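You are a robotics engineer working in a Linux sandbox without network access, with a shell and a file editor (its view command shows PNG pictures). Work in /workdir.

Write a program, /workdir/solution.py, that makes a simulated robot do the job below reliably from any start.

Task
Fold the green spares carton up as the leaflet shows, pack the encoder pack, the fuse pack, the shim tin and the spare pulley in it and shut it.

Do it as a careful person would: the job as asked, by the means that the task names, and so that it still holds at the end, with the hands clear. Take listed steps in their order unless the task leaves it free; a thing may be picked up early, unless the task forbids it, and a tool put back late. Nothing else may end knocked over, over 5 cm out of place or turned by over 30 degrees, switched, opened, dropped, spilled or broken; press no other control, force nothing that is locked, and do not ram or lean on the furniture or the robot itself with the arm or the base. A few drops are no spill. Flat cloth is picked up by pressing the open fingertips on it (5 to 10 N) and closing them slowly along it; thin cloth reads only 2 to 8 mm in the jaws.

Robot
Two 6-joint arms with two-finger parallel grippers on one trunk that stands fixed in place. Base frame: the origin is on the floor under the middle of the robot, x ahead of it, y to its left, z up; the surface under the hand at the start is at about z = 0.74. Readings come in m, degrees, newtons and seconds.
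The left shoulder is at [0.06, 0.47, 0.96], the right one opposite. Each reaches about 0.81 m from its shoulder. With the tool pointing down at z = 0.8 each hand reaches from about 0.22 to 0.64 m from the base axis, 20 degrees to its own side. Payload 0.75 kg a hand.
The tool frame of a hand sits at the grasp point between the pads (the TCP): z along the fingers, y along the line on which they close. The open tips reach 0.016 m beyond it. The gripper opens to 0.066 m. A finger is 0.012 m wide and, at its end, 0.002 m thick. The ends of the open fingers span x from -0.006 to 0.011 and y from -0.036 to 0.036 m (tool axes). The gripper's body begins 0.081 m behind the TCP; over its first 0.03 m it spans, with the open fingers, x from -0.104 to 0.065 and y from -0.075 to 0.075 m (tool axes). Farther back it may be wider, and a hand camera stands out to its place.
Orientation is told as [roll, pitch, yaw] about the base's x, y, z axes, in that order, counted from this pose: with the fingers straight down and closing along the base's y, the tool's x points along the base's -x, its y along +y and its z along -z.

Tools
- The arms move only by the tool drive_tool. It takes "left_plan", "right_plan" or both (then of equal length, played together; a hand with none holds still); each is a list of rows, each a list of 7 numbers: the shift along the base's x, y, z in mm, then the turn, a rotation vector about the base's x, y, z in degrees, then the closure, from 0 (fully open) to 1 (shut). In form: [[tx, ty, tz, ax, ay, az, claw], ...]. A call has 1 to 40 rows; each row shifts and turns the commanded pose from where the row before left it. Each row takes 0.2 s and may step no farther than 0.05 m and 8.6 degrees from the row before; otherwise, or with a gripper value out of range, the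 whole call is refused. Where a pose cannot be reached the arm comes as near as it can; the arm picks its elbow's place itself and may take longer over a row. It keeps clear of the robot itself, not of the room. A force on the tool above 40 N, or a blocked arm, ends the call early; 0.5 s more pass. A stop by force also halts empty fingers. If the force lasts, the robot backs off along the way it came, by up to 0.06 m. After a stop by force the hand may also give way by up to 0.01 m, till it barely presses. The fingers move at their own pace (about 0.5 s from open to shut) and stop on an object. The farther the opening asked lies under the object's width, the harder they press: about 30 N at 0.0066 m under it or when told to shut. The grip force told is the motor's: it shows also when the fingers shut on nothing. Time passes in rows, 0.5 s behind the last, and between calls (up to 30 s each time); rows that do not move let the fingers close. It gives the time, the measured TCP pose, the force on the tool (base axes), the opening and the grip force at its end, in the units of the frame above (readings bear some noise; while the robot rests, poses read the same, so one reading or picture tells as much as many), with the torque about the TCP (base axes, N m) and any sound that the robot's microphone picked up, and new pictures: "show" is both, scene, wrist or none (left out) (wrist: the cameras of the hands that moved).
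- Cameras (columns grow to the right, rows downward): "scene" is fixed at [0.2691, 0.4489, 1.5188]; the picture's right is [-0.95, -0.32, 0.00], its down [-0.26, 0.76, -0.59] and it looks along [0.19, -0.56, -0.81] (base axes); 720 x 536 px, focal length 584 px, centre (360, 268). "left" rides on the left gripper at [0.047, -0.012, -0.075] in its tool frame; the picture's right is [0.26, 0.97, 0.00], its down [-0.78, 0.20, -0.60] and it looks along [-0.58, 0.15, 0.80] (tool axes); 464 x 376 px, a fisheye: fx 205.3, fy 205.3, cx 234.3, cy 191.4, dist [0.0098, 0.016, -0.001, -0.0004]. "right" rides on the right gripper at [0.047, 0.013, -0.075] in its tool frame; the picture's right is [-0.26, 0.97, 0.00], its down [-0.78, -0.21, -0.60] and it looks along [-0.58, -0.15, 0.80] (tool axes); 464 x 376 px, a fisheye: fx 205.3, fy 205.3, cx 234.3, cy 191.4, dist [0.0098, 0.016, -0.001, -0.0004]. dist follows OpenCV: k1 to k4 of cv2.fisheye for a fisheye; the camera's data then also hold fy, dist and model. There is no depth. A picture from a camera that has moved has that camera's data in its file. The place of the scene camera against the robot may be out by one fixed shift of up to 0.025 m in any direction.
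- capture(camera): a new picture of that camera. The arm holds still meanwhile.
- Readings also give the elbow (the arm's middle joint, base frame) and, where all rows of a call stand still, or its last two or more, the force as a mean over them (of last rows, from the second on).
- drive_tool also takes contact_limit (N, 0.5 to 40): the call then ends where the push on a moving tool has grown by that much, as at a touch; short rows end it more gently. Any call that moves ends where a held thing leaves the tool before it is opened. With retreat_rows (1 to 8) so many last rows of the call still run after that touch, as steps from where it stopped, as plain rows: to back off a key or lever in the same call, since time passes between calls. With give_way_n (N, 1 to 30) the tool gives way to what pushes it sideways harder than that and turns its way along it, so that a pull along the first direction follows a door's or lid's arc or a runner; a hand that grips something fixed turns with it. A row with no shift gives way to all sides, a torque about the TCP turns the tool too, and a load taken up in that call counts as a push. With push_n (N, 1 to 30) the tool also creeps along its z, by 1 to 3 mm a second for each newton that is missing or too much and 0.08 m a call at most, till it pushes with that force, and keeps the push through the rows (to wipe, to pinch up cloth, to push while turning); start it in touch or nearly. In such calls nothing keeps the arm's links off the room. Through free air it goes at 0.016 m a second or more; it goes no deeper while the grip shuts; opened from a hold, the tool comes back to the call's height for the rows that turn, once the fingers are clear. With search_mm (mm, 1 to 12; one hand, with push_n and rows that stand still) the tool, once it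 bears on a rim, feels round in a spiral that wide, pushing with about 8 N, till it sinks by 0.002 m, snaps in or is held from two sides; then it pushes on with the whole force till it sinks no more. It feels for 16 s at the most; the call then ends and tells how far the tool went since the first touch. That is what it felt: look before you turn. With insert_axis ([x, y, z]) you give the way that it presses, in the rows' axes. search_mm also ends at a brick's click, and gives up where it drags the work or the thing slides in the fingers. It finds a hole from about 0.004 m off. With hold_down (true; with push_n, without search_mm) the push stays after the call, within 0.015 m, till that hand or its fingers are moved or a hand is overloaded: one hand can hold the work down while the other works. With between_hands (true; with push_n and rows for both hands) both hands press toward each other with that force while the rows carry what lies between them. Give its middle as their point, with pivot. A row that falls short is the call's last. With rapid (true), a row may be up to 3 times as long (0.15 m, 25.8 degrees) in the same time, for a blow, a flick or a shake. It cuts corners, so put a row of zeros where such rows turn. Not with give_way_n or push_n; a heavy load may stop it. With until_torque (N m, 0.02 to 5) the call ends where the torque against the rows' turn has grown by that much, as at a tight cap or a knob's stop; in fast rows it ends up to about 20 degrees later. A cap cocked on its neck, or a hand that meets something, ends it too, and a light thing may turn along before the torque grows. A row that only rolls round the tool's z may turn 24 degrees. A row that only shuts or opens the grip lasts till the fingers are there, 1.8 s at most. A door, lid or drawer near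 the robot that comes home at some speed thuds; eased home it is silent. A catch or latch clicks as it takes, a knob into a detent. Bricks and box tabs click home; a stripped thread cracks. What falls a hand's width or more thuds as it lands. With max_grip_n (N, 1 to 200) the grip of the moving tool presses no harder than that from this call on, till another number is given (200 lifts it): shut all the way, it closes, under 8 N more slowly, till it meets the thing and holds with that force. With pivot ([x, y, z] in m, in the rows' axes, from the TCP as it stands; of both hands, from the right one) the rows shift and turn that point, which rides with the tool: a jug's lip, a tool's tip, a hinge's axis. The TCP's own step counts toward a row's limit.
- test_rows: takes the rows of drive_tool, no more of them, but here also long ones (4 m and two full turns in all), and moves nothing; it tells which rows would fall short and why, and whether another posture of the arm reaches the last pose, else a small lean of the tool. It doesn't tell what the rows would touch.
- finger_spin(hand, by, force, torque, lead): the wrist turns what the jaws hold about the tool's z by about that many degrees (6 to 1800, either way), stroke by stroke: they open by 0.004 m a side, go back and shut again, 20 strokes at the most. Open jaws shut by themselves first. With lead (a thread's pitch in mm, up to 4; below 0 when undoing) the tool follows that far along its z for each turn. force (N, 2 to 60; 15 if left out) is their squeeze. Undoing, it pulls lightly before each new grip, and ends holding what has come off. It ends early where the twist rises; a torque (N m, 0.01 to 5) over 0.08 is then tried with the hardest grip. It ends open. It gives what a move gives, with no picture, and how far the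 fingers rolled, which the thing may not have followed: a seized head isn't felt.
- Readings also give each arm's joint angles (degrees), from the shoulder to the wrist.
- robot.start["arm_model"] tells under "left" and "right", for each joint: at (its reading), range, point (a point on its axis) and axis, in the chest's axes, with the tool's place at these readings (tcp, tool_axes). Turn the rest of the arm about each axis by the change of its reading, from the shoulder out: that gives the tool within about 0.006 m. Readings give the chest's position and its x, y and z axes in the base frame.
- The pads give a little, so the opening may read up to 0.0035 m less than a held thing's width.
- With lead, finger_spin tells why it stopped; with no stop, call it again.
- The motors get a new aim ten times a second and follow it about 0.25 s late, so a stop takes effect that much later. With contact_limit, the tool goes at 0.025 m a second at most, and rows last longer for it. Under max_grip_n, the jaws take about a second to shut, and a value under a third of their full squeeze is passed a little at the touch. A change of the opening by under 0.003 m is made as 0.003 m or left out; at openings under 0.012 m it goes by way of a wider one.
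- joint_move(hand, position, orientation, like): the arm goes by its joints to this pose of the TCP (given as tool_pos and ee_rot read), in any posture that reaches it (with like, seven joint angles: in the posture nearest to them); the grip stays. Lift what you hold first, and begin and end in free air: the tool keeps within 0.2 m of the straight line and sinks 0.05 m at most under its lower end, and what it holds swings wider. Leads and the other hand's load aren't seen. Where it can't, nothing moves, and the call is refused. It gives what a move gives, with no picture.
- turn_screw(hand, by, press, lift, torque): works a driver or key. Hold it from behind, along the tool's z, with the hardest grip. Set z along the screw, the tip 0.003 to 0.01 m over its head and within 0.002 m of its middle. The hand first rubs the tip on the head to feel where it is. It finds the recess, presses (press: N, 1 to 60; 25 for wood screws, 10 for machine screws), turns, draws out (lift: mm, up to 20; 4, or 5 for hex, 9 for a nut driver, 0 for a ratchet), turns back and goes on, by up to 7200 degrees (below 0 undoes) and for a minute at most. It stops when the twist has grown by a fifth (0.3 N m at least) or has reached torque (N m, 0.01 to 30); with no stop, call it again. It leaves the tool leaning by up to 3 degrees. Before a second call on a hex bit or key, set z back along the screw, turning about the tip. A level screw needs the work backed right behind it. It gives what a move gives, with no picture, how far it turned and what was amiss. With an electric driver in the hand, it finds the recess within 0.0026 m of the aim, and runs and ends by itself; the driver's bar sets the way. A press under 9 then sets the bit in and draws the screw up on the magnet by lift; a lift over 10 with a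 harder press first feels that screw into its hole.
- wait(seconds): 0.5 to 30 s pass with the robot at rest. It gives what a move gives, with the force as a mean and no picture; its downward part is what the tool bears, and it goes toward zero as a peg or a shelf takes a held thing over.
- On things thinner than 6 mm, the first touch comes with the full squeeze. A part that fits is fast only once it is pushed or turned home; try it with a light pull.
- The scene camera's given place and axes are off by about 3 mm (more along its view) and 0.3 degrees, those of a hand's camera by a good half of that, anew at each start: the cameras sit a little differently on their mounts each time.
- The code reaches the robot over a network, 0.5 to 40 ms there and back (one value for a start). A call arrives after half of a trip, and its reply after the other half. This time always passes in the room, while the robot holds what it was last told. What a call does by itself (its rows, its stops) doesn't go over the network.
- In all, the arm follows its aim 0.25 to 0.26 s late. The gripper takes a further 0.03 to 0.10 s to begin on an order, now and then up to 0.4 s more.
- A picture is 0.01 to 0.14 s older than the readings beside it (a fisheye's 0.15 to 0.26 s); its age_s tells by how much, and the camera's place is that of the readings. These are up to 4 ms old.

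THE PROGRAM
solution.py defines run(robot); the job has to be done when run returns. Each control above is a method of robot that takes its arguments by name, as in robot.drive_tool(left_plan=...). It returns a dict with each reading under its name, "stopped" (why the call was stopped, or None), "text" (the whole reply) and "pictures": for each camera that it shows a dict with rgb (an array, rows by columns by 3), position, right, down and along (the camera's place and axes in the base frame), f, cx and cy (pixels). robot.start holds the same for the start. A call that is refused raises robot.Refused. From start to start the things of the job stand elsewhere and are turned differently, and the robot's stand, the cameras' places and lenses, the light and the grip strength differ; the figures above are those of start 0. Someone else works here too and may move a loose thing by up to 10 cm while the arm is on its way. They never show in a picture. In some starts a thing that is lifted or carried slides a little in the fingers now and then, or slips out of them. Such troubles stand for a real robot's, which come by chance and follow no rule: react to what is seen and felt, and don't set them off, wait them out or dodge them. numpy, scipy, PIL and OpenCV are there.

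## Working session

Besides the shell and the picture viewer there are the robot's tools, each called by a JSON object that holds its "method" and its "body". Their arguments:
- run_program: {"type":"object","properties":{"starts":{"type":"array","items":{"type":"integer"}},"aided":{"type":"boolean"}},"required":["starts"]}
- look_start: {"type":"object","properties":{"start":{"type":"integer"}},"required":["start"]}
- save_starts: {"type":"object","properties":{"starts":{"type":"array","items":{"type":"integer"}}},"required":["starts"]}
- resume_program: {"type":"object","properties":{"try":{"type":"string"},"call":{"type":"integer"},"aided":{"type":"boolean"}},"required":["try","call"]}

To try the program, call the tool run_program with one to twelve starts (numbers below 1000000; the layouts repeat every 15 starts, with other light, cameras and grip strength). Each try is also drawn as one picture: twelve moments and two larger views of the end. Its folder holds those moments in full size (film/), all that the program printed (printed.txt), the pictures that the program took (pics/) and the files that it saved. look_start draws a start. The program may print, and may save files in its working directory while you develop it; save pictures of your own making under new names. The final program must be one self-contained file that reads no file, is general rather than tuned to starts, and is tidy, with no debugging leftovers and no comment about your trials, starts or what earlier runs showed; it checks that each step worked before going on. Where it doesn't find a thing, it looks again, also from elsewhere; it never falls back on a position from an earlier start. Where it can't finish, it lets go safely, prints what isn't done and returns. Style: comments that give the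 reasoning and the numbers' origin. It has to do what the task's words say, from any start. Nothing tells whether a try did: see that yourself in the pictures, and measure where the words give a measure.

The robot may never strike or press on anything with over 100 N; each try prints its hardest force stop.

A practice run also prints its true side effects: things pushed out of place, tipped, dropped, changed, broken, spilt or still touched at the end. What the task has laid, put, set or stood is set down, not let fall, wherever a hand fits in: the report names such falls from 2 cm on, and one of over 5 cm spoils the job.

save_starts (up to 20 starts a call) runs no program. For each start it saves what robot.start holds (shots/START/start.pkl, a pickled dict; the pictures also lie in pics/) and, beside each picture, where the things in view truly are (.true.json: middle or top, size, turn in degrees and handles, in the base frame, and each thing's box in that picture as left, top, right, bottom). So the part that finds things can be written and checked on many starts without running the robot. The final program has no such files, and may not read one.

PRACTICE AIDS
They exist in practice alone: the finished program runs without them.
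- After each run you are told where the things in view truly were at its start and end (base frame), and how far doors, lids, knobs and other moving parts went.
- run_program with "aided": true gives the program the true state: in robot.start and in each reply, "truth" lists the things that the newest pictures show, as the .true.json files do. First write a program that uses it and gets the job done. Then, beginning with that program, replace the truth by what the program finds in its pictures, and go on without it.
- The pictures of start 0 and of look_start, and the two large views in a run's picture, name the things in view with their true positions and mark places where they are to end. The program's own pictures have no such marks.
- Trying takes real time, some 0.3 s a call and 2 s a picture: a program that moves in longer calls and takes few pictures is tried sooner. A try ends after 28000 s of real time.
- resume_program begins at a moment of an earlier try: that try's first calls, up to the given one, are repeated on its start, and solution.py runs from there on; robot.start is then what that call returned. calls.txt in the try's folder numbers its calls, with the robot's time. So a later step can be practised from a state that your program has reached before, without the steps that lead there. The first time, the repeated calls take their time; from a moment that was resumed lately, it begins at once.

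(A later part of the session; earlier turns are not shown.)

```bash
cd /workdir; cat src/e_table.py src/i_run.py; cat dev/x8.py
```

```text
# ---------------------------------------------------------------- laying the table out

# Places for the left fingertips to look down from (x, y, lean away from the robot). From the
# first the two cameras see all but what the fingers hide; the others look behind them.
LOOKOUTS = [(350, 190, 0), (470, 110, 10), (330, 290, 0), (480, 250, 15), (280, 110, 0)]
LOOKOUT_HEIGHT = 240  # over the tallest thing on the table, the 210 mm roller


def anchor(carton, views):
    """A view only tells where the carton is from that hand, whose yaw may be 4 degrees out. The
    line between the two hands is known better, so all is moved to where they need least fixing."""
    k = [0, 1, 5]
    levers = [np.array([[1, 0, -y], [0, 1, x], [0, 0, 1]])
              for x, y in (np.radians(view.tcp[:2] - carton.pose[:2]) for view in views)]
    by = np.linalg.lstsq(np.vstack([A / view.trust[k, None] for A, view in zip(levers, views)]),
                         np.concatenate([((view.guess - view.fix) / view.trust)[k] for view in views]), rcond=None)[0]
    carton.pose += by
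    for A, view in zip(levers, views):
        view.fix[k] += A @ by


def survey(bot, wanted=(), unsure=()):
    """Looks down with both hands till the carton and the wanted items have been seen."""
    missing, carton = set(wanted), None
    for x, y, lean in LOOKOUTS:
        bot.use(1)
        for arm in bot.arms:
            arm.tip = BETWEEN
        bot.glide(*([To((*arm.at[:2], max(arm.at[2], LOOKOUT_HEIGHT - 60))),
                     To((x, y * arm.side, LOOKOUT_HEIGHT), ry(-lean), OPEN)] for arm in bot.arms))
        views = [bot.view(arm) for arm in bot.arms]
        for arm, view in zip(bot.arms, views):
            if not arm.mount.any():
                arm.mount = mount_error(view, arm.pose[1], arm.opening)
                view.mount = arm.pose[1] @ arm.mount
        guess = (carton or bot.carton or Carton((400, 0, 0))).copy()
        if carton is None:
            search(guess, views, (120, 120, 42) if bot.carton and (x, y, lean) == LOOKOUTS[0] else (144, 204, 90))
        shown = []
        for view in views:
            # From across the carton, a flap that lies looks like one that stands.
            judged = {name: unsure[name] for name in unsure if not (shown and name.startswith('left'))}
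            found = locate(carton or guess, view, (3, 3, 1) if carton else (30, 30, 10), judged)
            if found is None:
                view.fix = view.guess
            else:
                carton = bot.carton = found
                shown.append(view)
        if len(shown) == 2:
            anchor(carton, shown)
        for arm, view in zip(bot.arms, views):
            arm.fix = view.fix
            missing -= set(bot.table.take_in(view, arm.side))
        bot.table.note_tall()
        if carton and not missing:
            return
    raise Trouble('not found: ' + ', '.join(sorted(missing) + ['the carton'] * (carton is None)))


# Where the carton is folded (x, y, yaw), and the room that it and the hands need there: toward the
# robot, away from it, to the right and to the left. Both arms reach all of its front there.
TO_FOLD = (395, 0, 0), 145, 215, 185, 185


# Outermost points of a hand's body in tool axes: the rail's ends and both cameras.
BODY = np.array([(x, y, -78) for x in (-15, 25) for y in (-75, 75)]
                + [(x, y, z) for x, z in ((66, -72), (66, -105), (-105, -90), (-105, -140)) for y in (-28, 28)])


def within_reach(arm, at, R):
    """Whether a hand can stand there, 25 mm short of its full reach, with its body over the
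    trays and clear of the robot's platform (x < 172, up to 90 mm over the table)."""
    p, tool = arm.as_read(V(*at), R)
    q = inverse(arm.shoulder, p, tool, V(-50 * arm.side, 20, 80, 0, 80, 0))
    body = p + BODY @ tool.T - TABLE * UP
    return (in_range(q) and 40 < q[2] < 165 and q[1] < 62 and 15 < q[4] and abs(q[5]) < 160
            and body[:, 2].min() > 35 and np.all((body[:, 0] > 185) | (body[:, 2] > 102)))


Grasp = namedtuple('Grasp', 'arm name yaw lean width')
GRASP_HEIGHT = 5  # of the fingertips over an item's foot
CARRIED = GRASP_HEIGHT + 40  # over the trays' rims
ITEM_GRIP = 8     # N: many times an item's weight, and light on the card packs
PACKING_LEAN = -12  # keeps the hand's cameras off the open lid


def choose_grasp(bot, name, to_pack):
    """The most upright grasp that has room for the fingers, across the narrow side if it can be.
    To go in the carton it has to be across that side and at the packing lean, or it is None."""
    pose, (length, width, _) = bot.table.items[name], ITEMS[name]
    room, options = room_round(bot.table.taken(but=name)), []
    for arm in bot.arms:
        for by in range(0, 360, 90 if length > width else 15):
            yaw, span = wrap(pose[2] + by), length if by % 180 else width
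            fingers = pose[:2] + np.outer((1, -1), rz(yaw)[:2, 1]) * (span / 2 + 15)
            tight = max(0, 20 - room[cell(fingers)].min())
            cost = abs(yaw + 20 * arm.side) / 60 + 4 * (span > width) + tight + 6 * (arm.side * pose[1] < 0)
            if abs(yaw) < 150 and (not to_pack or span == width and tight < 10):
                options += [(cost + abs(lean) / 8, Grasp(arm, name, yaw, lean, span))
                            for lean in ([PACKING_LEAN] if to_pack else range(-36, 37, 12))]
    for _, grasp in sorted(options, key=lambda option: option[0]):
        if all(within_reach(grasp.arm, (*pose[:2], z), rz(grasp.yaw) @ ry(grasp.lean)) for z in (GRASP_HEIGHT, 80)):
            return grasp
    if not to_pack:
        raise Trouble(f'the {name} is out of reach')
    return None


def over(xy, z, yaw, lean, width=None):
    """Fingers that lean reach a little past the item's middle, so that their pads lie on it."""
    return To(V(*xy[:2], z) - rz(yaw)[:, 0] * 7 * sind(lean), rz(yaw) @ ry(lean), width)


def transfer(bot, arm, to, height=110):
    """Brings an empty hand to a place by way of a height that clears the open carton's walls."""
    there = V(*to.at)
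    bot.glide(**bot.way(arm, [To((*arm.at[:2], max(arm.at[2], height))),
                              To((*there[:2], max(there[2], height)), to.R, to.width), to]))


def pick_up(bot, name, to_pack=False):
    """Takes an item in the fingers, looking at it from close by first. Returns the grasp."""
    bot.use(1)
    for _ in range(4):
        pose, grasp = bot.table.items[name], choose_grasp(bot, name, to_pack) or choose_grasp(bot, name, False)
        arm, _, yaw, lean, width = grasp
        arm.tip = BETWEEN
        transfer(bot, arm, over(pose, 60, yaw, lean, OPEN))
        view = bot.view(arm)
        seen = find_item(view, colours(view), name, pose, 140)
        if seen is None:
            survey(bot, [name])
            continue
        turned = wrap(seen[2] - pose[2], 180) if 'pack' in name else 0
        bot.table.items[name] = seen
        if norm(seen[:2] - pose[:2]) < 22 and abs(turned) < 15:
            break
    else:
        raise Trouble(f'the {name} is not where it was seen')
    arm.fix, yaw = view.fix, yaw + turned
    bot.glide(**bot.way(arm, [over(seen, 27, yaw, lean, min(OPEN, width + 22))]), within=2)
    bot.move(**bot.way(arm, [over(seen, GRASP_HEIGHT, yaw, lean)]), step=8, rest=1)
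    if arm.at[2] > GRASP_HEIGHT + 7:
        raise Trouble(f'the fingers do not get down beside the {name}')
    if arm.borne > 7:  # the light grip cannot drag the fingertips over the table
        bot.move(**bot.way(arm, [To(arm.at + 3 * UP)]), rest=1)
    bot.move(**bot.way(arm, [To(width=0)]), rest=4, max_grip_n=ITEM_GRIP)
    arm.load = grasp._replace(yaw=yaw)
    check_held(arm.load)
    return arm.load


def is_held(grasp):
    return grasp.width - 6 < grasp.arm.opening < grasp.width + 4  # the pads give by up to 3.5 mm


def check_held(grasp):
    if not is_held(grasp):
        raise Trouble(f'the {grasp.name} is not in the fingers')


def set_down(bot, grasp, xy, yaw, floor, gap):
    """Lowers the held item on to a surface and lets go by `gap` only when it stands there."""
    arm = grasp.arm
    bot.glide(**bot.way(arm, [over(xy, floor + GRASP_HEIGHT + 24, yaw, grasp.lean)]), within=2, step=15)
    check_held(grasp)
    down = over(xy, floor + GRASP_HEIGHT - 1, yaw, grasp.lean)
    down.force = -2 * UP
    bot.move(**bot.way(arm, [down]), step=6, rest=2)
    if arm.at[2] > down.at[2] + 10:
        raise Trouble(f'the {grasp.name} does not get down')
    bot.move(**bot.way(arm, [To(width=min(OPEN, arm.opening + gap))]), rest=2, max_grip_n=200)
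    arm.load = None
    bot.move(**bot.way(arm, [To(arm.at + 25 * arm.as_true(*arm.goal)[1][:, 2])]), step=10)


def kept_clear(bot):
    """The lane that the hands work in and all that the blank sweeps on its way there."""
    taken = (abs(MAP[..., 1] - bot.place[1]) < 200).astype('u1')
    for share in np.linspace(0, 1, 8):
        pose = bot.carton.pose + share * (bot.place - bot.carton.pose)
        for panel in PANELS.values():
            paint(taken, pose[:2] + np.array(panel.outline) @ rz(pose[2])[:2, :2].T)
    return taken


def in_the_way(bot, name):
    return room_round(kept_clear(bot))[cell(bot.table.items[name])] < 35


def lay_aside(bot, grasp):
    """Puts the held item on the nearest free spot from which it can be packed, square to the robot."""
    arm, name, pose = grasp.arm, grasp.name, bot.table.items[grasp.name]
    lane, room = room_round(kept_clear(bot)), room_round(bot.table.taken(but=name) | (1 - bot.table.seen))
    x, y = MAP[::6, ::6, 0], MAP[::6, ::6, 1]
    cost = norm(MAP[::6, ::6] - pose[:2]) + 20 * np.maximum(0, 65 - room[::6, ::6])
    inward, headroom = arm.shoulder[:2] - MAP[::6, ::6], room_round(bot.table.tall)
    forearm = MAP[::6, ::6] + 130 * inward / norm(inward)[..., None]  # so far it is under the roller's top
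    cost += 20 * np.maximum(0, np.maximum(120 - headroom[::6, ::6], 80 - headroom[cell(forearm)]))
    cost[(lane[::6, ::6] < 48) | (x < bot.table.edge() + 50) | (y * arm.side < 0) | (abs(y) > 360)] = np.inf
    square_on = 0 if grasp.width == ITEMS[name][1] else 90
    yaw = grasp.yaw - wrap(grasp.yaw - square_on, 180) if 'pack' in name else grasp.yaw
    spots = MAP[::6, ::6].reshape(-1, 2)[np.argsort(cost, None)[:np.isfinite(cost).sum()]]
    spot, yaw = next(((s, w) for s in spots for w in (yaw, grasp.yaw)
                      if within_reach(arm, (*s, GRASP_HEIGHT), rz(w) @ ry(grasp.lean))
                      and all(within_reach(arm, (s[0] + off, s[1], z), ry(PACKING_LEAN))
                              for off in (-8, 20) for z in (GRASP_HEIGHT, 80))),
                     (pose[:2], grasp.yaw))
    try:
        way = [over(pose, CARRIED, grasp.yaw, grasp.lean), over(spot, CARRIED, yaw, grasp.lean)]
        bot.glide(**bot.way(arm, way), step=22)
        set_down(bot, grasp, spot, yaw, 0, 18)
    finally:
        if arm.load and is_held(grasp):  # something is in the arm's way there
            paint(bot.table.tall, footprint(V(*spot, 0), (20, 20, 0)))
    bot.table.items[name] = V(*spot, pose[2] + yaw - grasp.yaw)
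    if in_the_way(bot, name):
        raise Trouble(f'there is no free spot for the {name}')


def make_room(bot):
    """Lays aside the items that lie where the carton is to be folded. Someone may move one
    meanwhile, so it ends with a look that finds none there."""
    for _ in range(4):
        survey(bot, ITEMS)
        if bot.place is None:
            bot.place = bot.table.station(*TO_FOLD)
        names = [name for name in ITEMS if in_the_way(bot, name)]
        if not names:
            return
        for name in names:
            lay_aside(bot, pick_up(bot, name))
    raise Trouble('the items do not stay aside')


# ---------------------------------------------------------------- holding the carton

SLANT = rx(-45)             # near hand: the lower finger can slide under a flap
PRESS = rx(30) @ rz(-90)    # far hand: both fingertips down, the body out of the way
SIDES = ['left side', 'right side']
ASTRAY = 36                 # so far the work may push the blank before it is slid back


def press_down(bot, at, force, width=None, R=None):
    """Sets the far fingertips on card that lies on the table, wherever they meet it."""
    arm = bot.far
    bot.glide(far=[To(V(*at) + 9 * UP, R, width)], within=2.5)
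    bot.move(far=[To(at, force=-6 * UP)], step=5, rest=1)
    for _ in range(3):
        here = arm.at
        arm.settle()
        bot.move(far=[To(force=-force * UP)], rest=1)
        if here[2] - arm.at[2] < 2:
            break
    if abs(arm.at[2] - at[2]) > 9:
        raise Trouble('the holding fingers do not rest on the card')
    bot.holder = Holder(arm, force, force / 2)


def hover(bot, u, v, look=True, yaw=0, width=OPEN):
    """Brings the far hand over the place it is to hold. While the carton lies tilted on a finger
    it cannot be measured, and the hand's last fix for this attitude is used."""
    arm = bot.far
    arm.tip = BETWEEN
    way = [To((u, v - 10, 90), rz(yaw) @ PRESS, OPEN), To((u, v, 35 if width == OPEN else 55))]
    if look:
        bot.approach(arm, way)
        arm.hold_fix = arm.fix
    else:
        arm.fix = arm.hold_fix
        bot.glide(far=way)
    bot.move(far=[To(width=width)])


def hold(bot, u, v, force=14, **how):
    """The far hand presses the carton on the table."""
    hover(bot, u, v, **how)
    press_down(bot, (u, v, CARD), force)


def let_go(bot, height=90):
    """The holder takes its force off before it rises, so that it doesn't drag the carton."""
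    if bot.holder:
        bot.holder, here = None, bot.far.at
        bot.far.settle()
        bot.move(far=[To(here)] + [To(width=30), To(), To()] * (bot.far.width == 0) + [To(here + 9 * UP)], step=3)
        bot.glide(far=[To(V(*here[:2], height) - V(0, 10, 0))])


def park(bot, arm):
    """The way up and out to an arm's own side of the place, clear of the open lid."""
    f, arm.tip = arm.frame, BETWEEN
    there = f.axes.T @ (V(bot.place[0], bot.place[1] + arm.side * 200, TABLE + 150) - f.origin)
    return [To((*arm.at[:2], max(arm.at[2], 110))), To(there, f.axes.T @ rx(-30 * arm.side) @ f.mirror, OPEN)]


def work_from(bot, side):
    """Makes the hand on that side the near one, with both hands out of each other's way."""
    let_go(bot)
    bot.use(side, on_carton=True)
    bot.glide(park(bot, bot.near), park(bot, bot.far))


def slide(bot, pose):
    """Slides the blank to a pose; fingertips grip the card better than the table does. It takes
    both hands, for it pivots under one. Between raised sides they stand one behind the other."""
    flat = max(bot.carton.angles[name] for name in SIDES) < 5
    lid_y = bot.carton.pose[1] + 100 * sind(bot.carton.pose[2])  # the nearer hand reaches back there
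    for side in (1, -1):
        bot.use(side, on_carton=True)
        spot = (0, -85) if flat else (0 if side * lid_y > 0 else 100, -35)
        yaw = 10 - side * bot.carton.pose[2] / 2  # the wrist is near the end of its roll
        hold(bot, *spot, 9, yaw=yaw, width=OPEN if flat else 30)  # open fingers would land on the ears
    arms, old, new = (bot.near, bot.far), bot.near.frame, Frame(pose, bot.side)
    R = old.axes.T @ new.axes
    ends = [To(old.axes.T @ (new.origin - old.origin) + R @ arm.at, R @ arm.as_true(*arm.goal)[1]) for arm in arms]
    for arm, end in zip(arms, ends):
        end.force = 3 * (end.at - arm.at) / max(norm(end.at - arm.at), 10) - 9 * UP
    for _ in range(3):
        bot.move(*([end] for end in ends), step=10, swing=3, rest=1)
        short = [(end.at - arm.at) * [1, 1, 0] for arm, end in zip(arms, ends)]
        if norm(short).max() < 4:
            break
        for arm, end, gap in zip(arms, ends, short):
            end.force[:2] = np.clip(end.force + 0.7 * arm.spring() @ gap, -8, 8)[:2]
    bot.carton.pose, bot.holder = pose.copy(), None
    bot.use(bot.side, on_carton=True)
    bot.move(*([To(arm.at), To(arm.at + 12 * UP)] for arm in arms), step=4)
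    bot.glide(*([To(arm.at + 60 * UP)] for arm in arms))
    bot.look(bot.far)


def lay_out(bot, within=12):
    """Slides the blank to its place unless it is seen within so many mm of it, and a quarter as many degrees."""
    side = bot.side
    for _ in range(4):
        if norm(bot.carton.pose[:2] - bot.place[:2]) < within and abs(bot.carton.pose[2]) < within / 4:
            return
        work_from(bot, 1)
        slide(bot, bot.place)
        work_from(bot, side)
    raise Trouble('the blank does not slide into place')


# ---------------------------------------------------------------- the job

TRIES = 4

# What each step does, the side of the hand that does it, how, and the creases it may leave anywhere.
# The order is the leaflet's.
Step = namedtuple('Step', 'what side do creases')
STEPS = [
    Step('clear a place', 0, make_room, []),
    Step('slide the blank there', 0, lay_out, []),
    Step('fold the right side up', -1, fold_side, SIDES),
    Step('fold the left side up', 1, fold_side, SIDES + ['left front ear', 'left back ear']),
    Step('fold the left front ear in', 1, fold_front_ear, ['left side', 'left front ear']),
    Step('fold the right front ear in', -1, fold_front_ear, ['right side', 'right front ear']),
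    Step('fold the front wall up', -1, raise_front_wall, ['front wall']),
    Step('roll the inner wall in and lock it', -1, lock_front, ['front wall', 'wall top', 'inner wall']),
    Step('fold the right back ear in', -1, fold_back_ear, ['right back ear']),
    Step('fold the left back ear in', 1, fold_back_ear, ['left back ear']),
    Step('fold the back wall up', 1, fold_back_wall, ['back wall']),
    Step('fold the left wing', 1, fold_wing, ['back wall', 'left wing']),
    Step('fold the right wing', -1, fold_wing, ['back wall', 'right wing']),
    Step('fold the tuck', 1, fold_tuck, ['back wall', 'tuck']),
    Step('raise the lid', 1, raise_lid, ['back wall']),
    *(Step(f'pack the {name}', 1, partial(pack, name=name), []) for name in SPOTS),
    Step('crease the lid', 1, crease_lid, ['lid']),
    Step('shut the lid', 1, shut_lid, ['lid']),
]


def put_back(bot, grasp):
    """Returns an item that is still in the fingers to where it was taken from."""
    arm, pose = grasp.arm, bot.table.items[grasp.name]
    bot.use(1)
    bot.glide(**bot.way(arm, [To((*arm.at[:2], OVER_WALLS)), over(pose, OVER_WALLS, grasp.yaw, grasp.lean)]), step=15)
    set_down(bot, grasp, pose, grasp.yaw, 0, 18)


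def clear_hands(bot):
    """Takes all force off, lets go and draws each hand back along its fingers."""
    bot.holder = None
    for arm in bot.arms:
        arm.settle()
    with suppress(Trouble):
        bot.move([To()], [To()])
    for arm in (bot.near, bot.far):
        if arm.load and is_held(arm.load):
            with suppress(Trouble):
                put_back(bot, arm.load)
        arm.load, width = None, min(OPEN, arm.opening + 14 * (arm.opening > 3))
        with suppress(Trouble):
            bot.move(**bot.way(arm, [To(width=width), To(), To(arm.at + 70 * arm.as_true(*arm.goal)[1][:, 2])]),
                     step=10, max_grip_n=200)


def attempt(bot, step):
    """Does a step. If it goes wrong, the hands draw back, look at everything anew and try again."""
    for tried in range(TRIES):
        try:
            if tried:
                clear_hands(bot)
                least = -45 if 'ear' in step.what else 0  # only the ears ever bend backward
                survey(bot, set(ITEMS) - set(bot.table.packed), dict.fromkeys(step.creases, (least, 105)))
            if step.side:
                work_from(bot, step.side)
            step.do(bot)
            return True
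        except (Trouble, ValueError) as trouble:  # the latter from a fit with nothing to go on
            print(f'Trying to {step.what}: {trouble}')
    return False


def run(robot):
    bot = Bot(robot)
    done = len(list(takewhile(partial(attempt, bot), STEPS)))
    if done < len(STEPS):
        clear_hands(bot)
        print('Not done:', '; '.join(step.what for step in STEPS[done:]))
    else:
        print('The carton is folded, packed and shut.')
    with suppress(Trouble):
        if bot.place is not None:
            work_from(bot, 1)
def raw(bot, rows, tag):
    r = bot.robot.drive_tool(right_plan=rows); snap(bot, 'right', f"{tag} w{r['right_width']*1000:.0f}/{r['right_gripper_force']:.0f} {fm1(np.array(r['right_tool_pos'])*1000)} F{fmt(r['right_force'])}")
def main(bot):
    def row(x, z, w): return [x, 0, z, 0, 0, 0, 1 - w / 66]
    for i in range(2):
        raw(bot, [row(0, 0, 36)] * 2, 'open')
        raw(bot, [row(0, 4, 36)] * 2 + [row(0, 0, 36)], 'up')
        raw(bot, [row(0, -4, 33), row(0, -4, 30), row(0, -4, 27), row(0, -3, 27), row(0, 0, 27)], 'down')
        raw(bot, [row(-3, 0, 0)] * 2 + [row(0, 0, 0)] * 3, 'shut')
        if bot.robot.last['right_width'] < 0.02: break
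        raw(bot, [row(6, 7, 0)], 'reset')
```

```bash
cd /workdir; cat src/z_debug.py; cat dev/o.sh; dev/m.sh "job(bot, last='locked')"; ls runs | tail -12
```

```text
# ================================================================ DEV ONLY
import pickle, glob, time, traceback
from scipy.spatial import cKDTree
np.set_printoptions(precision=1, suppress=True, linewidth=250)
NEAR = 8
OUT, PICS, TRUTH, NEW, CALLS = [], [], {}, set(), [0]
def log(*a): OUT.append(' '.join(str(x) for x in a))
def fmt(a): return '(' + ','.join(f'{x:.0f}' for x in a) + ')'
def fm1(a): return '(' + ','.join(f'{x:.1f}' for x in a) + ')'
def short(n): return ''.join(w[0] for w in n.split())
TN = {'ls':'left side','rs':'right side','lfe':'left front ear','rfe':'right front ear','lbe':'left back ear','rbe':'right back ear','fw':'front wall','wt':'wall top','iw':'inner wall','bw':'back wall','l':'lid','llw':'left wing','rlw':'right wing','lf':'tuck'}
def true_carton():
    t = TRUTH.get('c')
    if not t: return None
    c = Carton((t['centre'][0]*1000, t['centre'][1]*1000, t['yaw']+90))
    for n, v in TRUTH.items():
        if n.startswith('c ') and 'moves' in v: c.angles[TN.get(short(n[2:]), 'tuck')] = v['now']
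    return c
class Spy:
    def __init__(s, r): s.r = r; s.start = r.start; s.Refused = r.Refused; s.last = r.start; s.take(r.start)
    def take(s, r):
        if 'left_tool_pos' in r: s.last = r
        if r.get('pictures'): NEW.clear()
        for t in r.get('truth') or []:
            n = t['name'].replace('green spares carton', 'c'); TRUTH[n] = t; NEW.add(n)
        return r
    def __getattr__(s, n):
        def call(**k):
            CALLS[0] += 1; return s.take(getattr(s.r, n)(**k))
        return call
def box(x, y, z, d=8): return np.stack(np.meshgrid(*[np.linspace(a, b, int((b-a)/d)+2) for a, b in (x, y, z)]), -1).reshape(-1, 3)
BODY = np.vstack([box((-15,25),(-75,75),(-105,-78),12), box((-105,-60),(-22,22),(-140,-90),14), box((-60,-15),(-15,15),(-135,-105),14), box((35,66),(-28,28),(-105,-72),12), box((-30,35),(-36,36),(-215,-105),18)])
def hand_points(w):
    return np.vstack([[(x, g*(w/2+y), 16-d) for d in np.arange(0,80,6) for x in np.linspace(-1.5-.305*d, 8.2+.206*d, 3) for y in (.07*d, 2+min(.412*d,30)) for g in (1,-1)], BODY])
_y, _x = np.nonzero(LABELS[::8, ::8] >= 0); CI = LABELS[::8, ::8][_y, _x]; CP = np.c_[_x*4.-180, _y*4.-150, np.full(len(_x), 1.5)]
def caller():
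    st = [f for f in traceback.extract_stack()[:-1] if f.name not in ('move','glide','_move','_glide','caller','servo','_view','view','look','_look','steer','approach','check_fold','transfer','_servo')]
    return f'{st[-1].name}:{st[-1].lineno}'
_m, _v = Bot.move, Bot.view
def _move(s, near=(), far=(), step=25, swing=6, rest=0, **o):
    P = {a: a.path(w, step, swing) for a, w in ((s.near, near), (s.far, far)) if w}; worst = {}; n = max(map(len, P.values()))
    if s.carton: Rc, tc = s.carton.panels(); tree = cKDTree(np.einsum('nij,nj->ni', Rc[CI], CP) + tc[CI])
    for k in sorted(set(list(range(0, n, 2)) + [n-1])):
        W = []
        for a in s.arms:
            if a in P: pt = P[a][min(k, len(P[a])-1)]; (p, R), w = a.as_read(*pt[:2]), pt[2]
            else: (p, R), w = a.pose, a.width
            G = hand_points(w); X = p + a.fix[:3] + G @ (turn(a.fix[3:]) @ R).T; W.append(X); b = G[:, 2] < -66
            if a in P:
                d = {'table': X[b, 2].min()-748, 'platform': np.maximum(X[:, 0]-175, X[:, 2]-832).min()}
                if s.carton: d['carton'] = tree.query(X[b], distance_upper_bound=15)[0].min()
                for m, x in d.items(): worst[a.name[0]+'-'+m] = min(worst.get(a.name[0]+'-'+m, 99), x)
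        worst['hands'] = min(worst.get('hands', 99), cKDTree(W[0]).query(W[1], distance_upper_bound=20)[0].min()-5)
    bad = {m: round(x) for m, x in worst.items() if x < NEAR}; text = ''
    try: _m(s, near, far, step, swing, rest, **o); text = s.robot.last['text']
    except Stopped as e: text = 'STOP ' + str(e); raise
    finally:
        r = s.robot.last; t = f"[{r['t']:.0f}] {caller()}"
        for a in P: t += f" {a.name[0].upper()}{fmt(a.at)} e{fm1(a.at-a.as_true(*a.goal)[0])} f{fmt(a.force)} F{fmt(a.frame.axes.T@np.array(r[a.name+'_force']))} w{a.opening:.0f}/{r[a.name+'_gripper_force']:.0f}"
        ex = [l.replace('approached as far as the arm can','')[:170] for l in text.split('\n') if l and not l.startswith(('t:','left_','right_','chest','left joints allow','right joints allow','stops so'))]
        log(t, *ex, f'!!NEAR {bad}' if bad else '')
def _view(s, arm):
    v = _v(s, arm)
    for p in PICS[:-2]:
        if 'view' in p: p['fix'] = p.pop('view').fix
    PICS.append(dict(tag=caller(), cam=arm.name, pic=v.picture, tcp=v.tcp, R=arm.pose[1], mount=v.mount, guess=v.guess, width=arm.opening, carton=s.carton and (s.carton.pose.copy(), dict(s.carton.angles)), truth=[TRUTH[n] for n in NEW if n in TRUTH], view=v))
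    return v
Bot.move, Bot.view = _move, _view
def state(tag, est=None):
    c = true_carton()
    if c is None or 'c' not in NEW: log('   >>', tag, est and fmt(est.pose), est and ' '.join(f'{short(n)}={a:.0f}' for n, a in est.angles.items() if abs(a) > 1)); return
    log('   >>', tag, 'true', fmt(c.pose), 'est', est and fm1(est.pose-c.pose), f"tilt {TRUTH['c']['tilt']}" if TRUTH['c']['tilt'] else '',
        ' '.join(f'{k}={c.angles[n]:.0f}' + (f'~{est.angles[n]:.0f}' if est and abs(est.angles[n]-c.angles[n]) > 3.5 else '') for k, n in TN.items() if (abs(c.angles[n]) > 2.5 and not (c.angles['inner wall'] > 80 and abs(c.angles[n] - 90) < 3 and k in 'ls rs lfe rfe fw wt iw'.split())) or (est and abs(est.angles[n] - c.angles[n]) > 3.5)))
def snap(bot, cam='near', tag=''):
    name = {'near': bot.near.name, 'far': bot.far.name}.get(cam, cam); r = bot.robot.capture(camera=name)
    PICS.append(dict(tag=tag or caller(), cam=name, pic=r['pictures'][name], truth=r.get('truth'))); state(f'#{len(PICS)-1} {tag}')
def mark(bot, name):
    bot.wait(0.5); st = {k: v for k, v in bot.__dict__.items() if k not in ('robot', 'arms', 'near', 'far')}
    arms = [{k: v for k, v in a.__dict__.items() if k != 'frame'} for a in bot.arms]; c = st.pop('carton'); st['table'] = st['table'].__dict__
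    st['holder'] = bot.holder and {k: v for k, v in bot.holder.__dict__.items() if k != 'arm'}
    for d in arms: d['lag'] = d['lag'].__dict__
    pickle.dump((st, arms, c and (c.pose, c.angles), TRUTH, CALLS[0]), open(f'mark_{name}.pkl', 'wb')); log('MARK', name, 'call', CALLS[0], 't', bot.robot.last['t'])
def load(bot, run, name):
    st, arms, c, T, CALLS[0] = pickle.load(open(glob.glob(f'/workdir/runs/{run}' + '*' * (run[-1] != '/'))[0] + f'/mark_{name}.pkl', 'rb'))
    bot.table.__dict__.update(st.pop('table')); h = st.pop('holder')
    for a, d in zip(bot.arms, arms): a.lag.__dict__.update(d.pop('lag'))
    bot.__dict__.update(st); bot.carton = c and Carton(*c); TRUTH.update(T)
    for a, d in zip(bot.arms, arms): a.__dict__.update(d)
    bot.use(bot.side, bot.on_carton); bot.place = V(*bot.place[:2], 0)
    if h: bot.holder = Holder(bot.far, 1, 6); bot.holder.__dict__.update(h)
def run(robot):
    t0, c0 = time.time(), time.process_time(); bot = Bot(Spy(robot))
    try: main(bot)
    except Trouble as e: log('FAIL', e, traceback.extract_tb(e.__traceback__)[-1].lineno)
    except Exception: log('CRASH', traceback.format_exc())
    finally:
        log(f"END t={bot.robot.last['t']:.0f} calls={CALLS[0]} pics={len(PICS)} real={time.time()-t0:.0f} cpu={time.process_time()-c0:.0f} from {time.strftime('%H:%M:%S', time.gmtime(t0))}")
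        for p in PICS:
            v = p.pop('view', None); p['fix'] = v.fix if v else p.get('fix')
        pickle.dump(PICS, open('log.pkl', 'wb')); open('out.txt', 'w').write('\n'.join(OUT) + '\n')
_mt = match
def match(carton, view, *a):
    r = _mt(carton, view, *a); view.match = max(r[0], getattr(view, 'match', 0)); view.n = getattr(view, 'n', 0) + 1; return r
_ts = Tucking.step
def _tstep(s, *a):
    r = _ts(s, *a)
    if 'tuck' in SNAP: snap(s.bot, 'far', f'{fmt(s.extra)} {fmt(s.more)} {s.slope():.0f}')
    return r
Tucking.step = _tstep
_l = Bot.look
def _look(s, arm, moved=True, unsure=()):
    try: return _l(s, arm, moved, unsure)
    finally:
        v = PICS[-1]['view']; PICS[-1]['args'] = (moved, unsure); c = true_carton(); rel = ''
        if c is not None and 'c' in NEW:
            PICS[-1]['true'] = (c.pose.copy(), dict(c.angles))
        state(f"#{len(PICS)-1} {caller()} {arm.name[0]} m{getattr(v,'match',0):.2f}{'*'*(getattr(v,'n',1)-1)} fix{fm1(v.fix)}", s.carton)
Bot.look = _look
def steps(bot, todo):
    for name, f in todo: f(); mark(bot, name)

SNAP = set()
_s = Bot.servo
def _servo(s, way, extra=(0, 0, 0), axes=(1, 1, 1), again=0, **o):
    who = caller().split(':')[0]
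    if who not in SNAP: return _s(s, way, extra, axes, again, **o)
    for to in way + way[-1:] * again: extra = _s(s, [to], extra, axes, 0, **o); snap(s, 'near', fmt(extra))
    return extra
Bot.servo = _servo
def resume(bot, todo):
    t = bot.robot.start['t']
    if t > 1:
        import re
        for f in sorted(glob.glob('/workdir/runs/*/out.txt'))[::-1]:
            m = [n for n, T in re.findall(r'MARK (\S+) call \d+ t (\S+)', open(f).read()) if abs(float(T) - t) < .06]
            if m and norm(pickle.load(open(f[:-7] + f'mark_{m[0]}.pkl', 'rb'))[1][0]['pose'][0] - bot.arms[0].pose[0]) < 1: break
        else: raise Exception('no mark')
        load(bot, f.split('/')[-2] + '/', m[0]); log('FROM', f, m[0]); todo = todo[[n for n, _ in todo].index(m[0]) + 1:]
    steps(bot, todo)
_w = Bot.wait
def _wait(s, t):
    r = _w(s, t)
    if t > 6 and 'dwell' in SNAP: snap(s, 'near', 'dwell')
    return r
Bot.wait = _wait

def print(*a):
    e = sys.exc_info()[1]
    log('Again', *a, *([f'{f.name}:{f.lineno}' for f in traceback.extract_tb(e.__traceback__)[1:4]] if e else []))
import sys
KEYS = 'aside out side1 side2 ear1 ear2 front locked bear1 bear2 bwall wing1 wing2 tuck back penc pfus pshi pspa crease shut'.split()
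def job(bot, last='shut', skip=(), tries=4):
    global TRIES; TRIES = tries
    def one(key, step):
        if key in skip: return
        if not attempt(bot, step): raise Trouble('gave up: ' + step.what)
        if key == 'aside': log('place', bot.place, bot.table.edge(), {k[:3]: fmt(v) for k, v in bot.table.items.items()})
        if key == 'pspa': log('packed', {k[:3]: fmt(v) for k, v in bot.table.packed.items()})
    resume(bot, [(k, partial(one, k, s)) for k, s in zip(KEYS, STEPS)][:KEYS.index(last) + 1])
    if last == 'shut': snap(bot, 'far', 'end'); bot.wait(30); snap(bot, 'far', 'end+30'); work_from(bot, 1)
#!/bin/bash
# o.sh RUNGLOB [regex] [from-regex]
cd /workdir; for d in $(ls -d runs/$1* | grep -E "^runs/${1%\$}$( [[ $1 =~ start[0-9]+$ ]] && echo \$)"); do echo "== $d"; sed -n "/${3:-.}/,\$p" $d/out.txt | grep -E "${2:-.}" | sed 's/ f(0,0,0)//g; s/-0\b\([,)]\)/0\1/g' | cut -c1-${W:-260}; done
101_start43
101_start47
102_start60
102_start63
102_start66
102_start69
102_start72
102_start74
103_start66
104_start66
105_start66
106_start66
```

{"method": "resume_program", "body": {"try": "103_start66", "call": 191, "aided": true}}

```text
start 66: the program ran to its end; ended at 418 s after 53 calls; force stops 0; side effects: none; picture: runs/107_start66/film.png
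truly, at the start (base frame, m): green spares carton middle [0.389, 0.121, 0.741], turned -88.0 degrees; encoder pack middle [0.413, 0.32, 0.749], turned -14.0 degrees; green spares carton inside top [0.391, 0.121, 0.743], turned -88.0 degrees; fuse pack middle [0.472, -0.077, 0.749], turned 106.0 degrees; shim tin middle [0.308, -0.143, 0.749], turned 119.0 degrees; spare pulley middle [0.489, 0.302, 0.748], turned 88.0 degrees; green spares carton right front ear middle [0.307, 0.005, 0.741], turned to -0.0 degrees (shut 90.0, open 0.0); green spares carton right side middle [0.392, 0.008, 0.741], turned to 0.0 degrees (shut 90.0, open 0.0); green spares carton right back ear middle [0.475, 0.01, 0.741], turned to 0.0 degrees (shut 90.0, open 0.0); green spares carton left front ear middle [0.3, 0.231, 0.741], turned to -0.0 degrees (shut 90.0, open 0.0); green spares carton left side middle [0.386, 0.234, 0.741], turned to 0.0 degrees (shut 90.0, open 0.0); green spares carton front wall middle [0.306, 0.118, 0.741], turned to -0.0 degrees (shut 90.0, open 0.0); green spares carton wall top middle [0.281, 0.117, 0.741], turned to -0.0 degrees (shut 90.0, open 0.0); yellow tray middle [0.405, 0.42, 0.752], turned -180.0 degrees; green spares carton inner wall middle [0.256, 0.117, 0.741], turned to 0.0 degrees (shut 90.0, open 0.0); green spares carton back wall middle [0.472, 0.123, 0.741], turned to -0.0 degrees (shut 90.0, open 0.0)
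truly, at the end (base frame, m): green spares carton middle [0.406, 0.052, 0.742], turned -91.0 degrees; encoder pack middle [0.413, 0.32, 0.749], turned -14.0 degrees; green spares carton inside top [0.408, 0.052, 0.743], turned -91.0 degrees; fuse pack middle [0.38, -0.224, 0.749], turned -178.0 degrees; shim tin middle [0.288, -0.226, 0.749], turned 119.0 degrees; spare pulley middle [0.489, 0.302, 0.748], turned 88.0 degrees; green spares carton wall top middle [0.347, 0.053, 0.784], turned to 90.9 degrees (shut 90.0, open 0.0); green spares carton right side middle [0.404, -0.039, 0.763], turned to 91.7 degrees (shut 90.0, open 0.0); green spares carton inner wall middle [0.351, 0.053, 0.763], turned to 88.1 degrees (shut 90.0, open 0.0); green spares carton front wall middle [0.344, 0.053, 0.763], turned to 89.3 degrees (shut 90.0, open 0.0); green spares carton left side middle [0.407, 0.143, 0.763], turned to 91.8 degrees (shut 90.0, open 0.0); green spares carton right back ear middle [0.48, -0.057, 0.763], turned to -42.9 degrees (shut 90.0, open 0.0); green spares carton left back ear middle [0.483, 0.159, 0.763], turned to -45.1 degrees (shut 90.0, open 0.0); green spares carton back wall middle [0.489, 0.051, 0.742], turned to -0.0 degrees (shut 90.0, open 0.0); green spares carton right lid wing middle [0.568, -0.053, 0.742], turned to 0.0 degrees (shut 90.0, open 0.0); green spares carton left lid wing middle [0.572, 0.152, 0.742], turned to 1.4 degrees (shut 90.0, open 0.0)
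truly, parts that move: green spares carton right front ear turns from 90 (shut) to 0 (open) degrees: -0 at the start, -0 to 90.1 on the way, 89.6 at the end; green spares carton right side turns from 90 (shut) to 0 (open) degrees: 0 at the start, 0 to 92.1 on the way, 91.7 at the end; green spares carton right back ear turns from 90 (shut) to 0 (open) degrees: 0 at the start, -43 to 0 on the way, -42.9 at the end; green spares carton left front ear turns from 90 (shut) to 0 (open) degrees: -0 at the start, -0 to 90.1 on the way, 89.6 at the end; green spares carton left side turns from 90 (shut) to 0 (open) degrees: 0 at the start, 0 to 92.1 on the way, 91.8 at the end; green spares carton front wall turns from 90 (shut) to 0 (open) degrees: -0 at the start, -0 to 90.6 on the way, 89.3 at the end; green spares carton wall top turns from 90 (shut) to 0 (open) degrees: -0 at the start, -0 to 98.7 on the way, 90.9 at the end; green spares carton inner wall turns from 90 (shut) to 0 (open) degrees: 0 at the start, 0 to 109.3 on the way, 88.1 at the end
```

```bash
cd /workdir; W=170 dev/o.sh 107_start66 "roll_inner|lock_front|pinch|press_tabs|Again|>>"
```

```text
== runs/107_start66
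   >> #0 square_sides:1602 r m0.94 fix(-3.9,-1.8,-7.2,-3.1,-2.5,1.5) true (399,48,-2) est (8.2,-0.8,-1.3)  ls=86 rs=84 lfe=84 rfe=82 lbe=-45 rbe=-43 fw=51
   >> #1 square_sides:1602 l m0.94 fix(7.1,1.5,-2.5,0.5,-1.1,-0.5) true (399,48,-2) est (7.8,-0.9,-1.0)  ls=86 rs=84 lfe=84 rfe=82 lbe=-45 rbe=-43 fw=51
   >> #2 hover:1324 l m0.80 fix(1.9,-1.2,-0.1,-0.2,-1.6,-0.6) true (402,48,-2) est (2.1,-0.6,-0.4)  ls=92 rs=92 lfe=88~84 rfe=88 lbe=-45 rbe=-43 fw=50
[375] roll_inner_wall:1656 R(-152,56,80) e(-1.4,0.1,-0.7) F(-3,8,0) w23/0 
   >> #3 roll_inner_wall:1656 r m0.81 fix(-2.9,1.0,-3.9,-1.3,-3.8,2.3) true (403,47,-2) est (-3.1,-5.4,0.2)  ls=92 rs=92 lfe=88~84 rfe=88 lbe=-45 rbe=-43 fw=50
[376] roll_inner_wall:1657 R(-149,55,51) e(1.5,-0.9,0.2) F(1,-2,4) w23/0 
[378] roll_inner_wall:1658 R(-96,55,81) e(4.3,-1.1,1.9) f(2,0,0) F(-6,9,-1) w23/0 
[379] roll_inner_wall:1661 R(-95,55,82) e(6.8,-1.1,0.7) f(3,0,0) F(3,-8,-4) w56/0 L(65,-32,6) e(-0.3,-0.5,0.1) f(-1,0,-15) F(3,2,14) w66/0 
[380] roll_inner_wall:1661 R(-81,57,84) e(9.1,1.7,2.5) f(3,3,0) F(-7,8,2) w56/0 L(64,-32,6) e(-0.6,-0.7,-0.2) f(-1,-1,-15) F(3,3,13) w66/0 
[381] roll_inner_wall:1661 R(-69,57,79) e(5.5,1.7,1.2) f(2,3,-2) F(-7,8,5) w56/0 L(64,-32,6) e(-0.5,-0.7,-0.3) f(0,-1,-15) F(0,1,14) w66/0 
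[382] roll_inner_wall:1661 R(-60,57,69) e(4.0,1.8,-0.9) f(0,3,-4) F(-5,7,5) w56/0 L(64,-32,6) e(-0.5,-0.6,-0.4) f(1,-1,-15) F(-4,0,14) w66/0 
[382] roll_inner_wall:1661 R(-57,58,57) e(-0.4,2.0,-1.6) f(-3,4,-4) F(-3,7,6) w57/1 L(64,-32,6) e(-0.5,-0.6,-0.5) f(3,-1,-15) F(-3,2,14) w66/0 
[383] roll_inner_wall:1661 R(-55,58,44) e(-1.5,2.0,-3.0) f(-3,3,-6) F(-1,4,7) w57/1 L(64,-32,6) e(-0.5,-0.5,-0.5) f(3,0,-15) F(-9,-3,15) w66/0 
[384] roll_inner_wall:1661 R(-61,58,33) e(-6.9,1.8,-5.5) f(-4,2,-6) F(2,-2,6) w57/0 L(64,-32,6) e(-0.5,-0.6,-0.5) f(4,1,-15) F(-8,-1,13) w66/0 
[384] roll_inner_wall:1661 R(-61,58,29) e(-4.8,1.8,-2.3) f(-4,1,-5) F(7,-8,1) w56/0 L(64,-32,6) e(-0.5,-0.7,-0.5) f(4,2,-15) F(-8,-3,14) w66/0 
[385] roll_inner_wall:1665 R(-53,58,30) e(6.9,2.0,0.5) f(2,0,-3) F(7,-11,0) w42/0 L(64,-32,6) e(-0.5,-0.5,-0.4) f(2,2,-15) F(5,1,16) w66/0 
[387] roll_inner_wall:1665 R(-45,59,24) e(7.0,3.4,0.4) f(2,0,-3) F(-5,7,4) w37/0 L(64,-31,6) e(-0.5,-0.4,-0.4) f(2,3,-15) F(-1,-2,15) w66/0 
[387] roll_inner_wall:1665 R(-44,57,20) e(3.0,1.6,1.2) f(2,0,-4) F(-8,11,7) w38/2 L(65,-32,6) e(-0.3,-0.5,-0.4) f(2,3,-15) F(1,-2,14) w66/0 
[388] roll_inner_wall:1665 R(-44,56,15) e(0.7,0.2,1.2) f(2,0,-5) F(-7,8,9) w38/2 L(65,-32,6) e(-0.3,-0.5,-0.4) f(2,3,-15) F(0,-1,14) w66/0 
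[389] roll_inner_wall:1665 R(-46,55,10) e(0.0,0.0,0.0) F(1,-1,2) w36/1 L(65,-32,6) e(0.0,0.0,0.0) F(2,0,4) w66/0 STOP stopped in row 1 (right hand): the held thing left t
[391] roll_inner_wall:1665 R(-44,57,2) e(0.8,1.1,-7.0) f(2,0,-5) F(3,-8,6) w34/5 L(66,-31,7) e(0.8,0.3,0.7) f(2,3,-15) F(3,1,17) w66/0 
[392] roll_inner_wall:1665 R(-44,57,2) e(1.3,0.9,-3.0) f(2,0,2) F(0,-2,7) w33/11 L(66,-32,7) e(0.9,0.1,0.7) f(2,3,-15) F(3,-1,18) w66/0 
[394] pinch:928 R(-54,57,6) e(4.9,1.4,0.8) f(0,0,8) F(6,-7,-9) w17/20 
[396] pinch:930 R(-56,58,7) e(-2.9,0.3,-0.3) f(0,0,3) F(-2,4,-8) w9/14 
[403] press_tabs_home:1675 L(-53,-58,81) e(2.9,2.4,0.5) F(7,6,-3) w66/0 
   >> #4 press_tabs_home:1675 l m0.91 fix(-1.0,-3.0,-3.9,-0.8,-1.6,-1.0) true (407,48,-1) est (-0.4,-2.2,-1.4) tilt 1 lbe=-45 rbe=-43 wt=73 iw=107
[404] press_tabs_home:1676 L(-57,-59,57) e(-0.9,0.6,1.8) F(-1,-1,3) w0/15 
[405] press_tabs_home:1676 L(-55,-60,54) e(0.5,0.1,-0.7) F(2,1,1) w0/16 
[407] press_tabs_home:1678 L(-56,-62,46) e(0.0,-2.4,-0.2) f(0,0,-4) F(-2,-1,10) w0/15 
[408] press_tabs_home:1678 L(-56,-62,46) e(0.1,-2.5,-0.4) f(0,0,-12) F(0,0,16) w0/16 
[410] press_tabs_home:1678 L(-56,-63,45) e(0.1,-2.7,-0.7) f(0,0,-19) F(-1,0,24) w0/16 heard: click, click 
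[411] press_tabs_home:1678 L(-56,-63,45) e(0.2,-2.8,-0.8) f(0,0,-26) F(3,3,31) w0/15 
[412] press_tabs_home:1681 R(-59,61,11) e(0.4,-1.8,3.6) F(5,-10,-3) w20/0 
[414] press_tabs_home:1683 L(-56,-65,52) e(0.8,-1.0,0.0) F(0,0,-5) w0/16 
[416] press_tabs_home:1684 R(-60,62,77) e(-0.7,1.6,-4.4) F(2,-2,-6) w20/0 L(-54,-90,102) e(1.8,0.1,2.1) F(7,6,-3) w66/0 
   >> #5 lock_front:1711 r m0.79 fix(-2.7,-1.4,-5.7,-2.0,-3.9,1.4) true (406,52,-1) est (-3.9,-6.5,-0.9)  lbe=-45 rbe=-43
```

```bash
cd /workdir; grep -H "MARK front" runs/09[6-9]*/out.txt runs/10[0-3]*/out.txt | sed 's/runs\///; s/\/out.txt//'
```

```text
098_start30:MARK front call 218 t 393.2
098_start31:MARK front call 203 t 363.4
098_start35:MARK front call 218 t 389.5
098_start37:MARK front call 207 t 355.8
098_start38:MARK front call 190 t 344.7
098_start44:MARK front call 209 t 388.5
101_start39:MARK front call 211 t 382.1
101_start40:MARK front call 190 t 350.8
101_start41:MARK front call 181 t 326.7
101_start42:MARK front call 217 t 377.6
101_start43:MARK front call 190 t 360.9
101_start47:MARK front call 179 t 324.5
103_start66:MARK front call 191 t 345.1
```

{"method": "resume_program", "body": {"try": "098_start30", "call": 218, "aided": true}}

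```text
start 30: the program ran to its end; ended at 497 s after 75 calls; force stops 0; side effects: none; picture: runs/108_start30/film.png
truly, at the start (base frame, m): green spares carton middle [0.386, 0.015, 0.741], turned -96.0 degrees; encoder pack middle [0.357, 0.216, 0.749], turned 75.0 degrees; green spares carton inside top [0.388, 0.015, 0.743], turned -96.0 degrees; fuse pack middle [0.584, -0.201, 0.749], turned 51.0 degrees; shim tin middle [0.363, -0.15, 0.749], turned -88.0 degrees; spare pulley middle [0.478, 0.217, 0.748], turned 172.0 degrees; green spares carton right front ear middle [0.29, -0.088, 0.741], turned to -0.0 degrees (shut 90.0, open 0.0); green spares carton right side middle [0.375, -0.097, 0.741], turned to 0.0 degrees (shut 90.0, open 0.0); green spares carton left front ear middle [0.314, 0.137, 0.741], turned to -0.0 degrees (shut 90.0, open 0.0); green spares carton right back ear middle [0.457, -0.106, 0.741], turned to 0.0 degrees (shut 90.0, open 0.0); green spares carton left side middle [0.398, 0.128, 0.741], turned to 0.0 degrees (shut 90.0, open 0.0); green spares carton front wall middle [0.304, 0.024, 0.741], turned to -0.0 degrees (shut 90.0, open 0.0); green spares carton wall top middle [0.279, 0.027, 0.741], turned to -0.0 degrees (shut 90.0, open 0.0); green spares carton inner wall middle [0.255, 0.029, 0.741], turned to 0.0 degrees (shut 90.0, open 0.0); green spares carton left back ear middle [0.48, 0.119, 0.741], turned to 0.0 degrees (shut 90.0, open 0.0); green spares carton back wall middle [0.469, 0.007, 0.741], turned to -0.0 degrees (shut 90.0, open 0.0)
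truly, at the end (base frame, m): green spares carton middle [0.394, 0.01, 0.742], turned -96.0 degrees; encoder pack middle [0.549, 0.265, 0.749], turned -1.0 degrees; green spares carton inside top [0.396, 0.01, 0.743], turned -96.0 degrees; fuse pack middle [0.399, -0.251, 0.749], turned -3.0 degrees; shim tin middle [0.3, -0.251, 0.749], turned -89.0 degrees; spare pulley middle [0.28, 0.25, 0.748], turned 172.0 degrees; green spares carton wall top middle [0.336, 0.016, 0.785], turned to 89.9 degrees (shut 90.0, open 0.0); green spares carton front wall middle [0.333, 0.016, 0.763], turned to 89.3 degrees (shut 90.0, open 0.0); green spares carton inner wall middle [0.34, 0.015, 0.763], turned to 89.1 degrees (shut 90.0, open 0.0); green spares carton right side middle [0.385, -0.081, 0.763], turned to 91.7 degrees (shut 90.0, open 0.0); green spares carton left side middle [0.403, 0.1, 0.763], turned to 91.8 degrees (shut 90.0, open 0.0); green spares carton left back ear middle [0.481, 0.109, 0.764], turned to -42.8 degrees (shut 90.0, open 0.0); green spares carton right back ear middle [0.463, -0.101, 0.763], turned to -30.4 degrees (shut 90.0, open 0.0); green spares carton back wall middle [0.477, 0.002, 0.742], turned to -0.1 degrees (shut 90.0, open 0.0); green spares carton right lid wing middle [0.547, -0.109, 0.742], turned to 0.1 degrees (shut 90.0, open 0.0); green spares carton lid middle [0.555, -0.006, 0.742], turned to -0.1 degrees (shut 90.0, open 0.0)
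truly, parts that move: green spares carton right front ear turns from 90 (shut) to 0 (open) degrees: -0 at the start, -76 to 139.1 on the way, 89.6 at the end; green spares carton right side turns from 90 (shut) to 0 (open) degrees: 0 at the start, 0 to 160.5 on the way, 91.7 at the end; green spares carton left front ear turns from 90 (shut) to 0 (open) degrees: -0 at the start, -76.1 to 144.6 on the way, 89.6 at the end; green spares carton right back ear turns from 90 (shut) to 0 (open) degrees: 0 at the start, -76 to 0 on the way, -30.4 at the end; green spares carton left side turns from 90 (shut) to 0 (open) degrees: 0 at the start, 0 to 159.8 on the way, 91.8 at the end; green spares carton front wall turns from 90 (shut) to 0 (open) degrees: -0 at the start, -0 to 90.7 on the way, 89.3 at the end; green spares carton wall top turns from 90 (shut) to 0 (open) degrees: -0 at the start, -0 to 98.9 on the way, 89.9 at the end; green spares carton inner wall turns from 90 (shut) to 0 (open) degrees: 0 at the start, 0 to 109.3 on the way, 89.1 at the end
```

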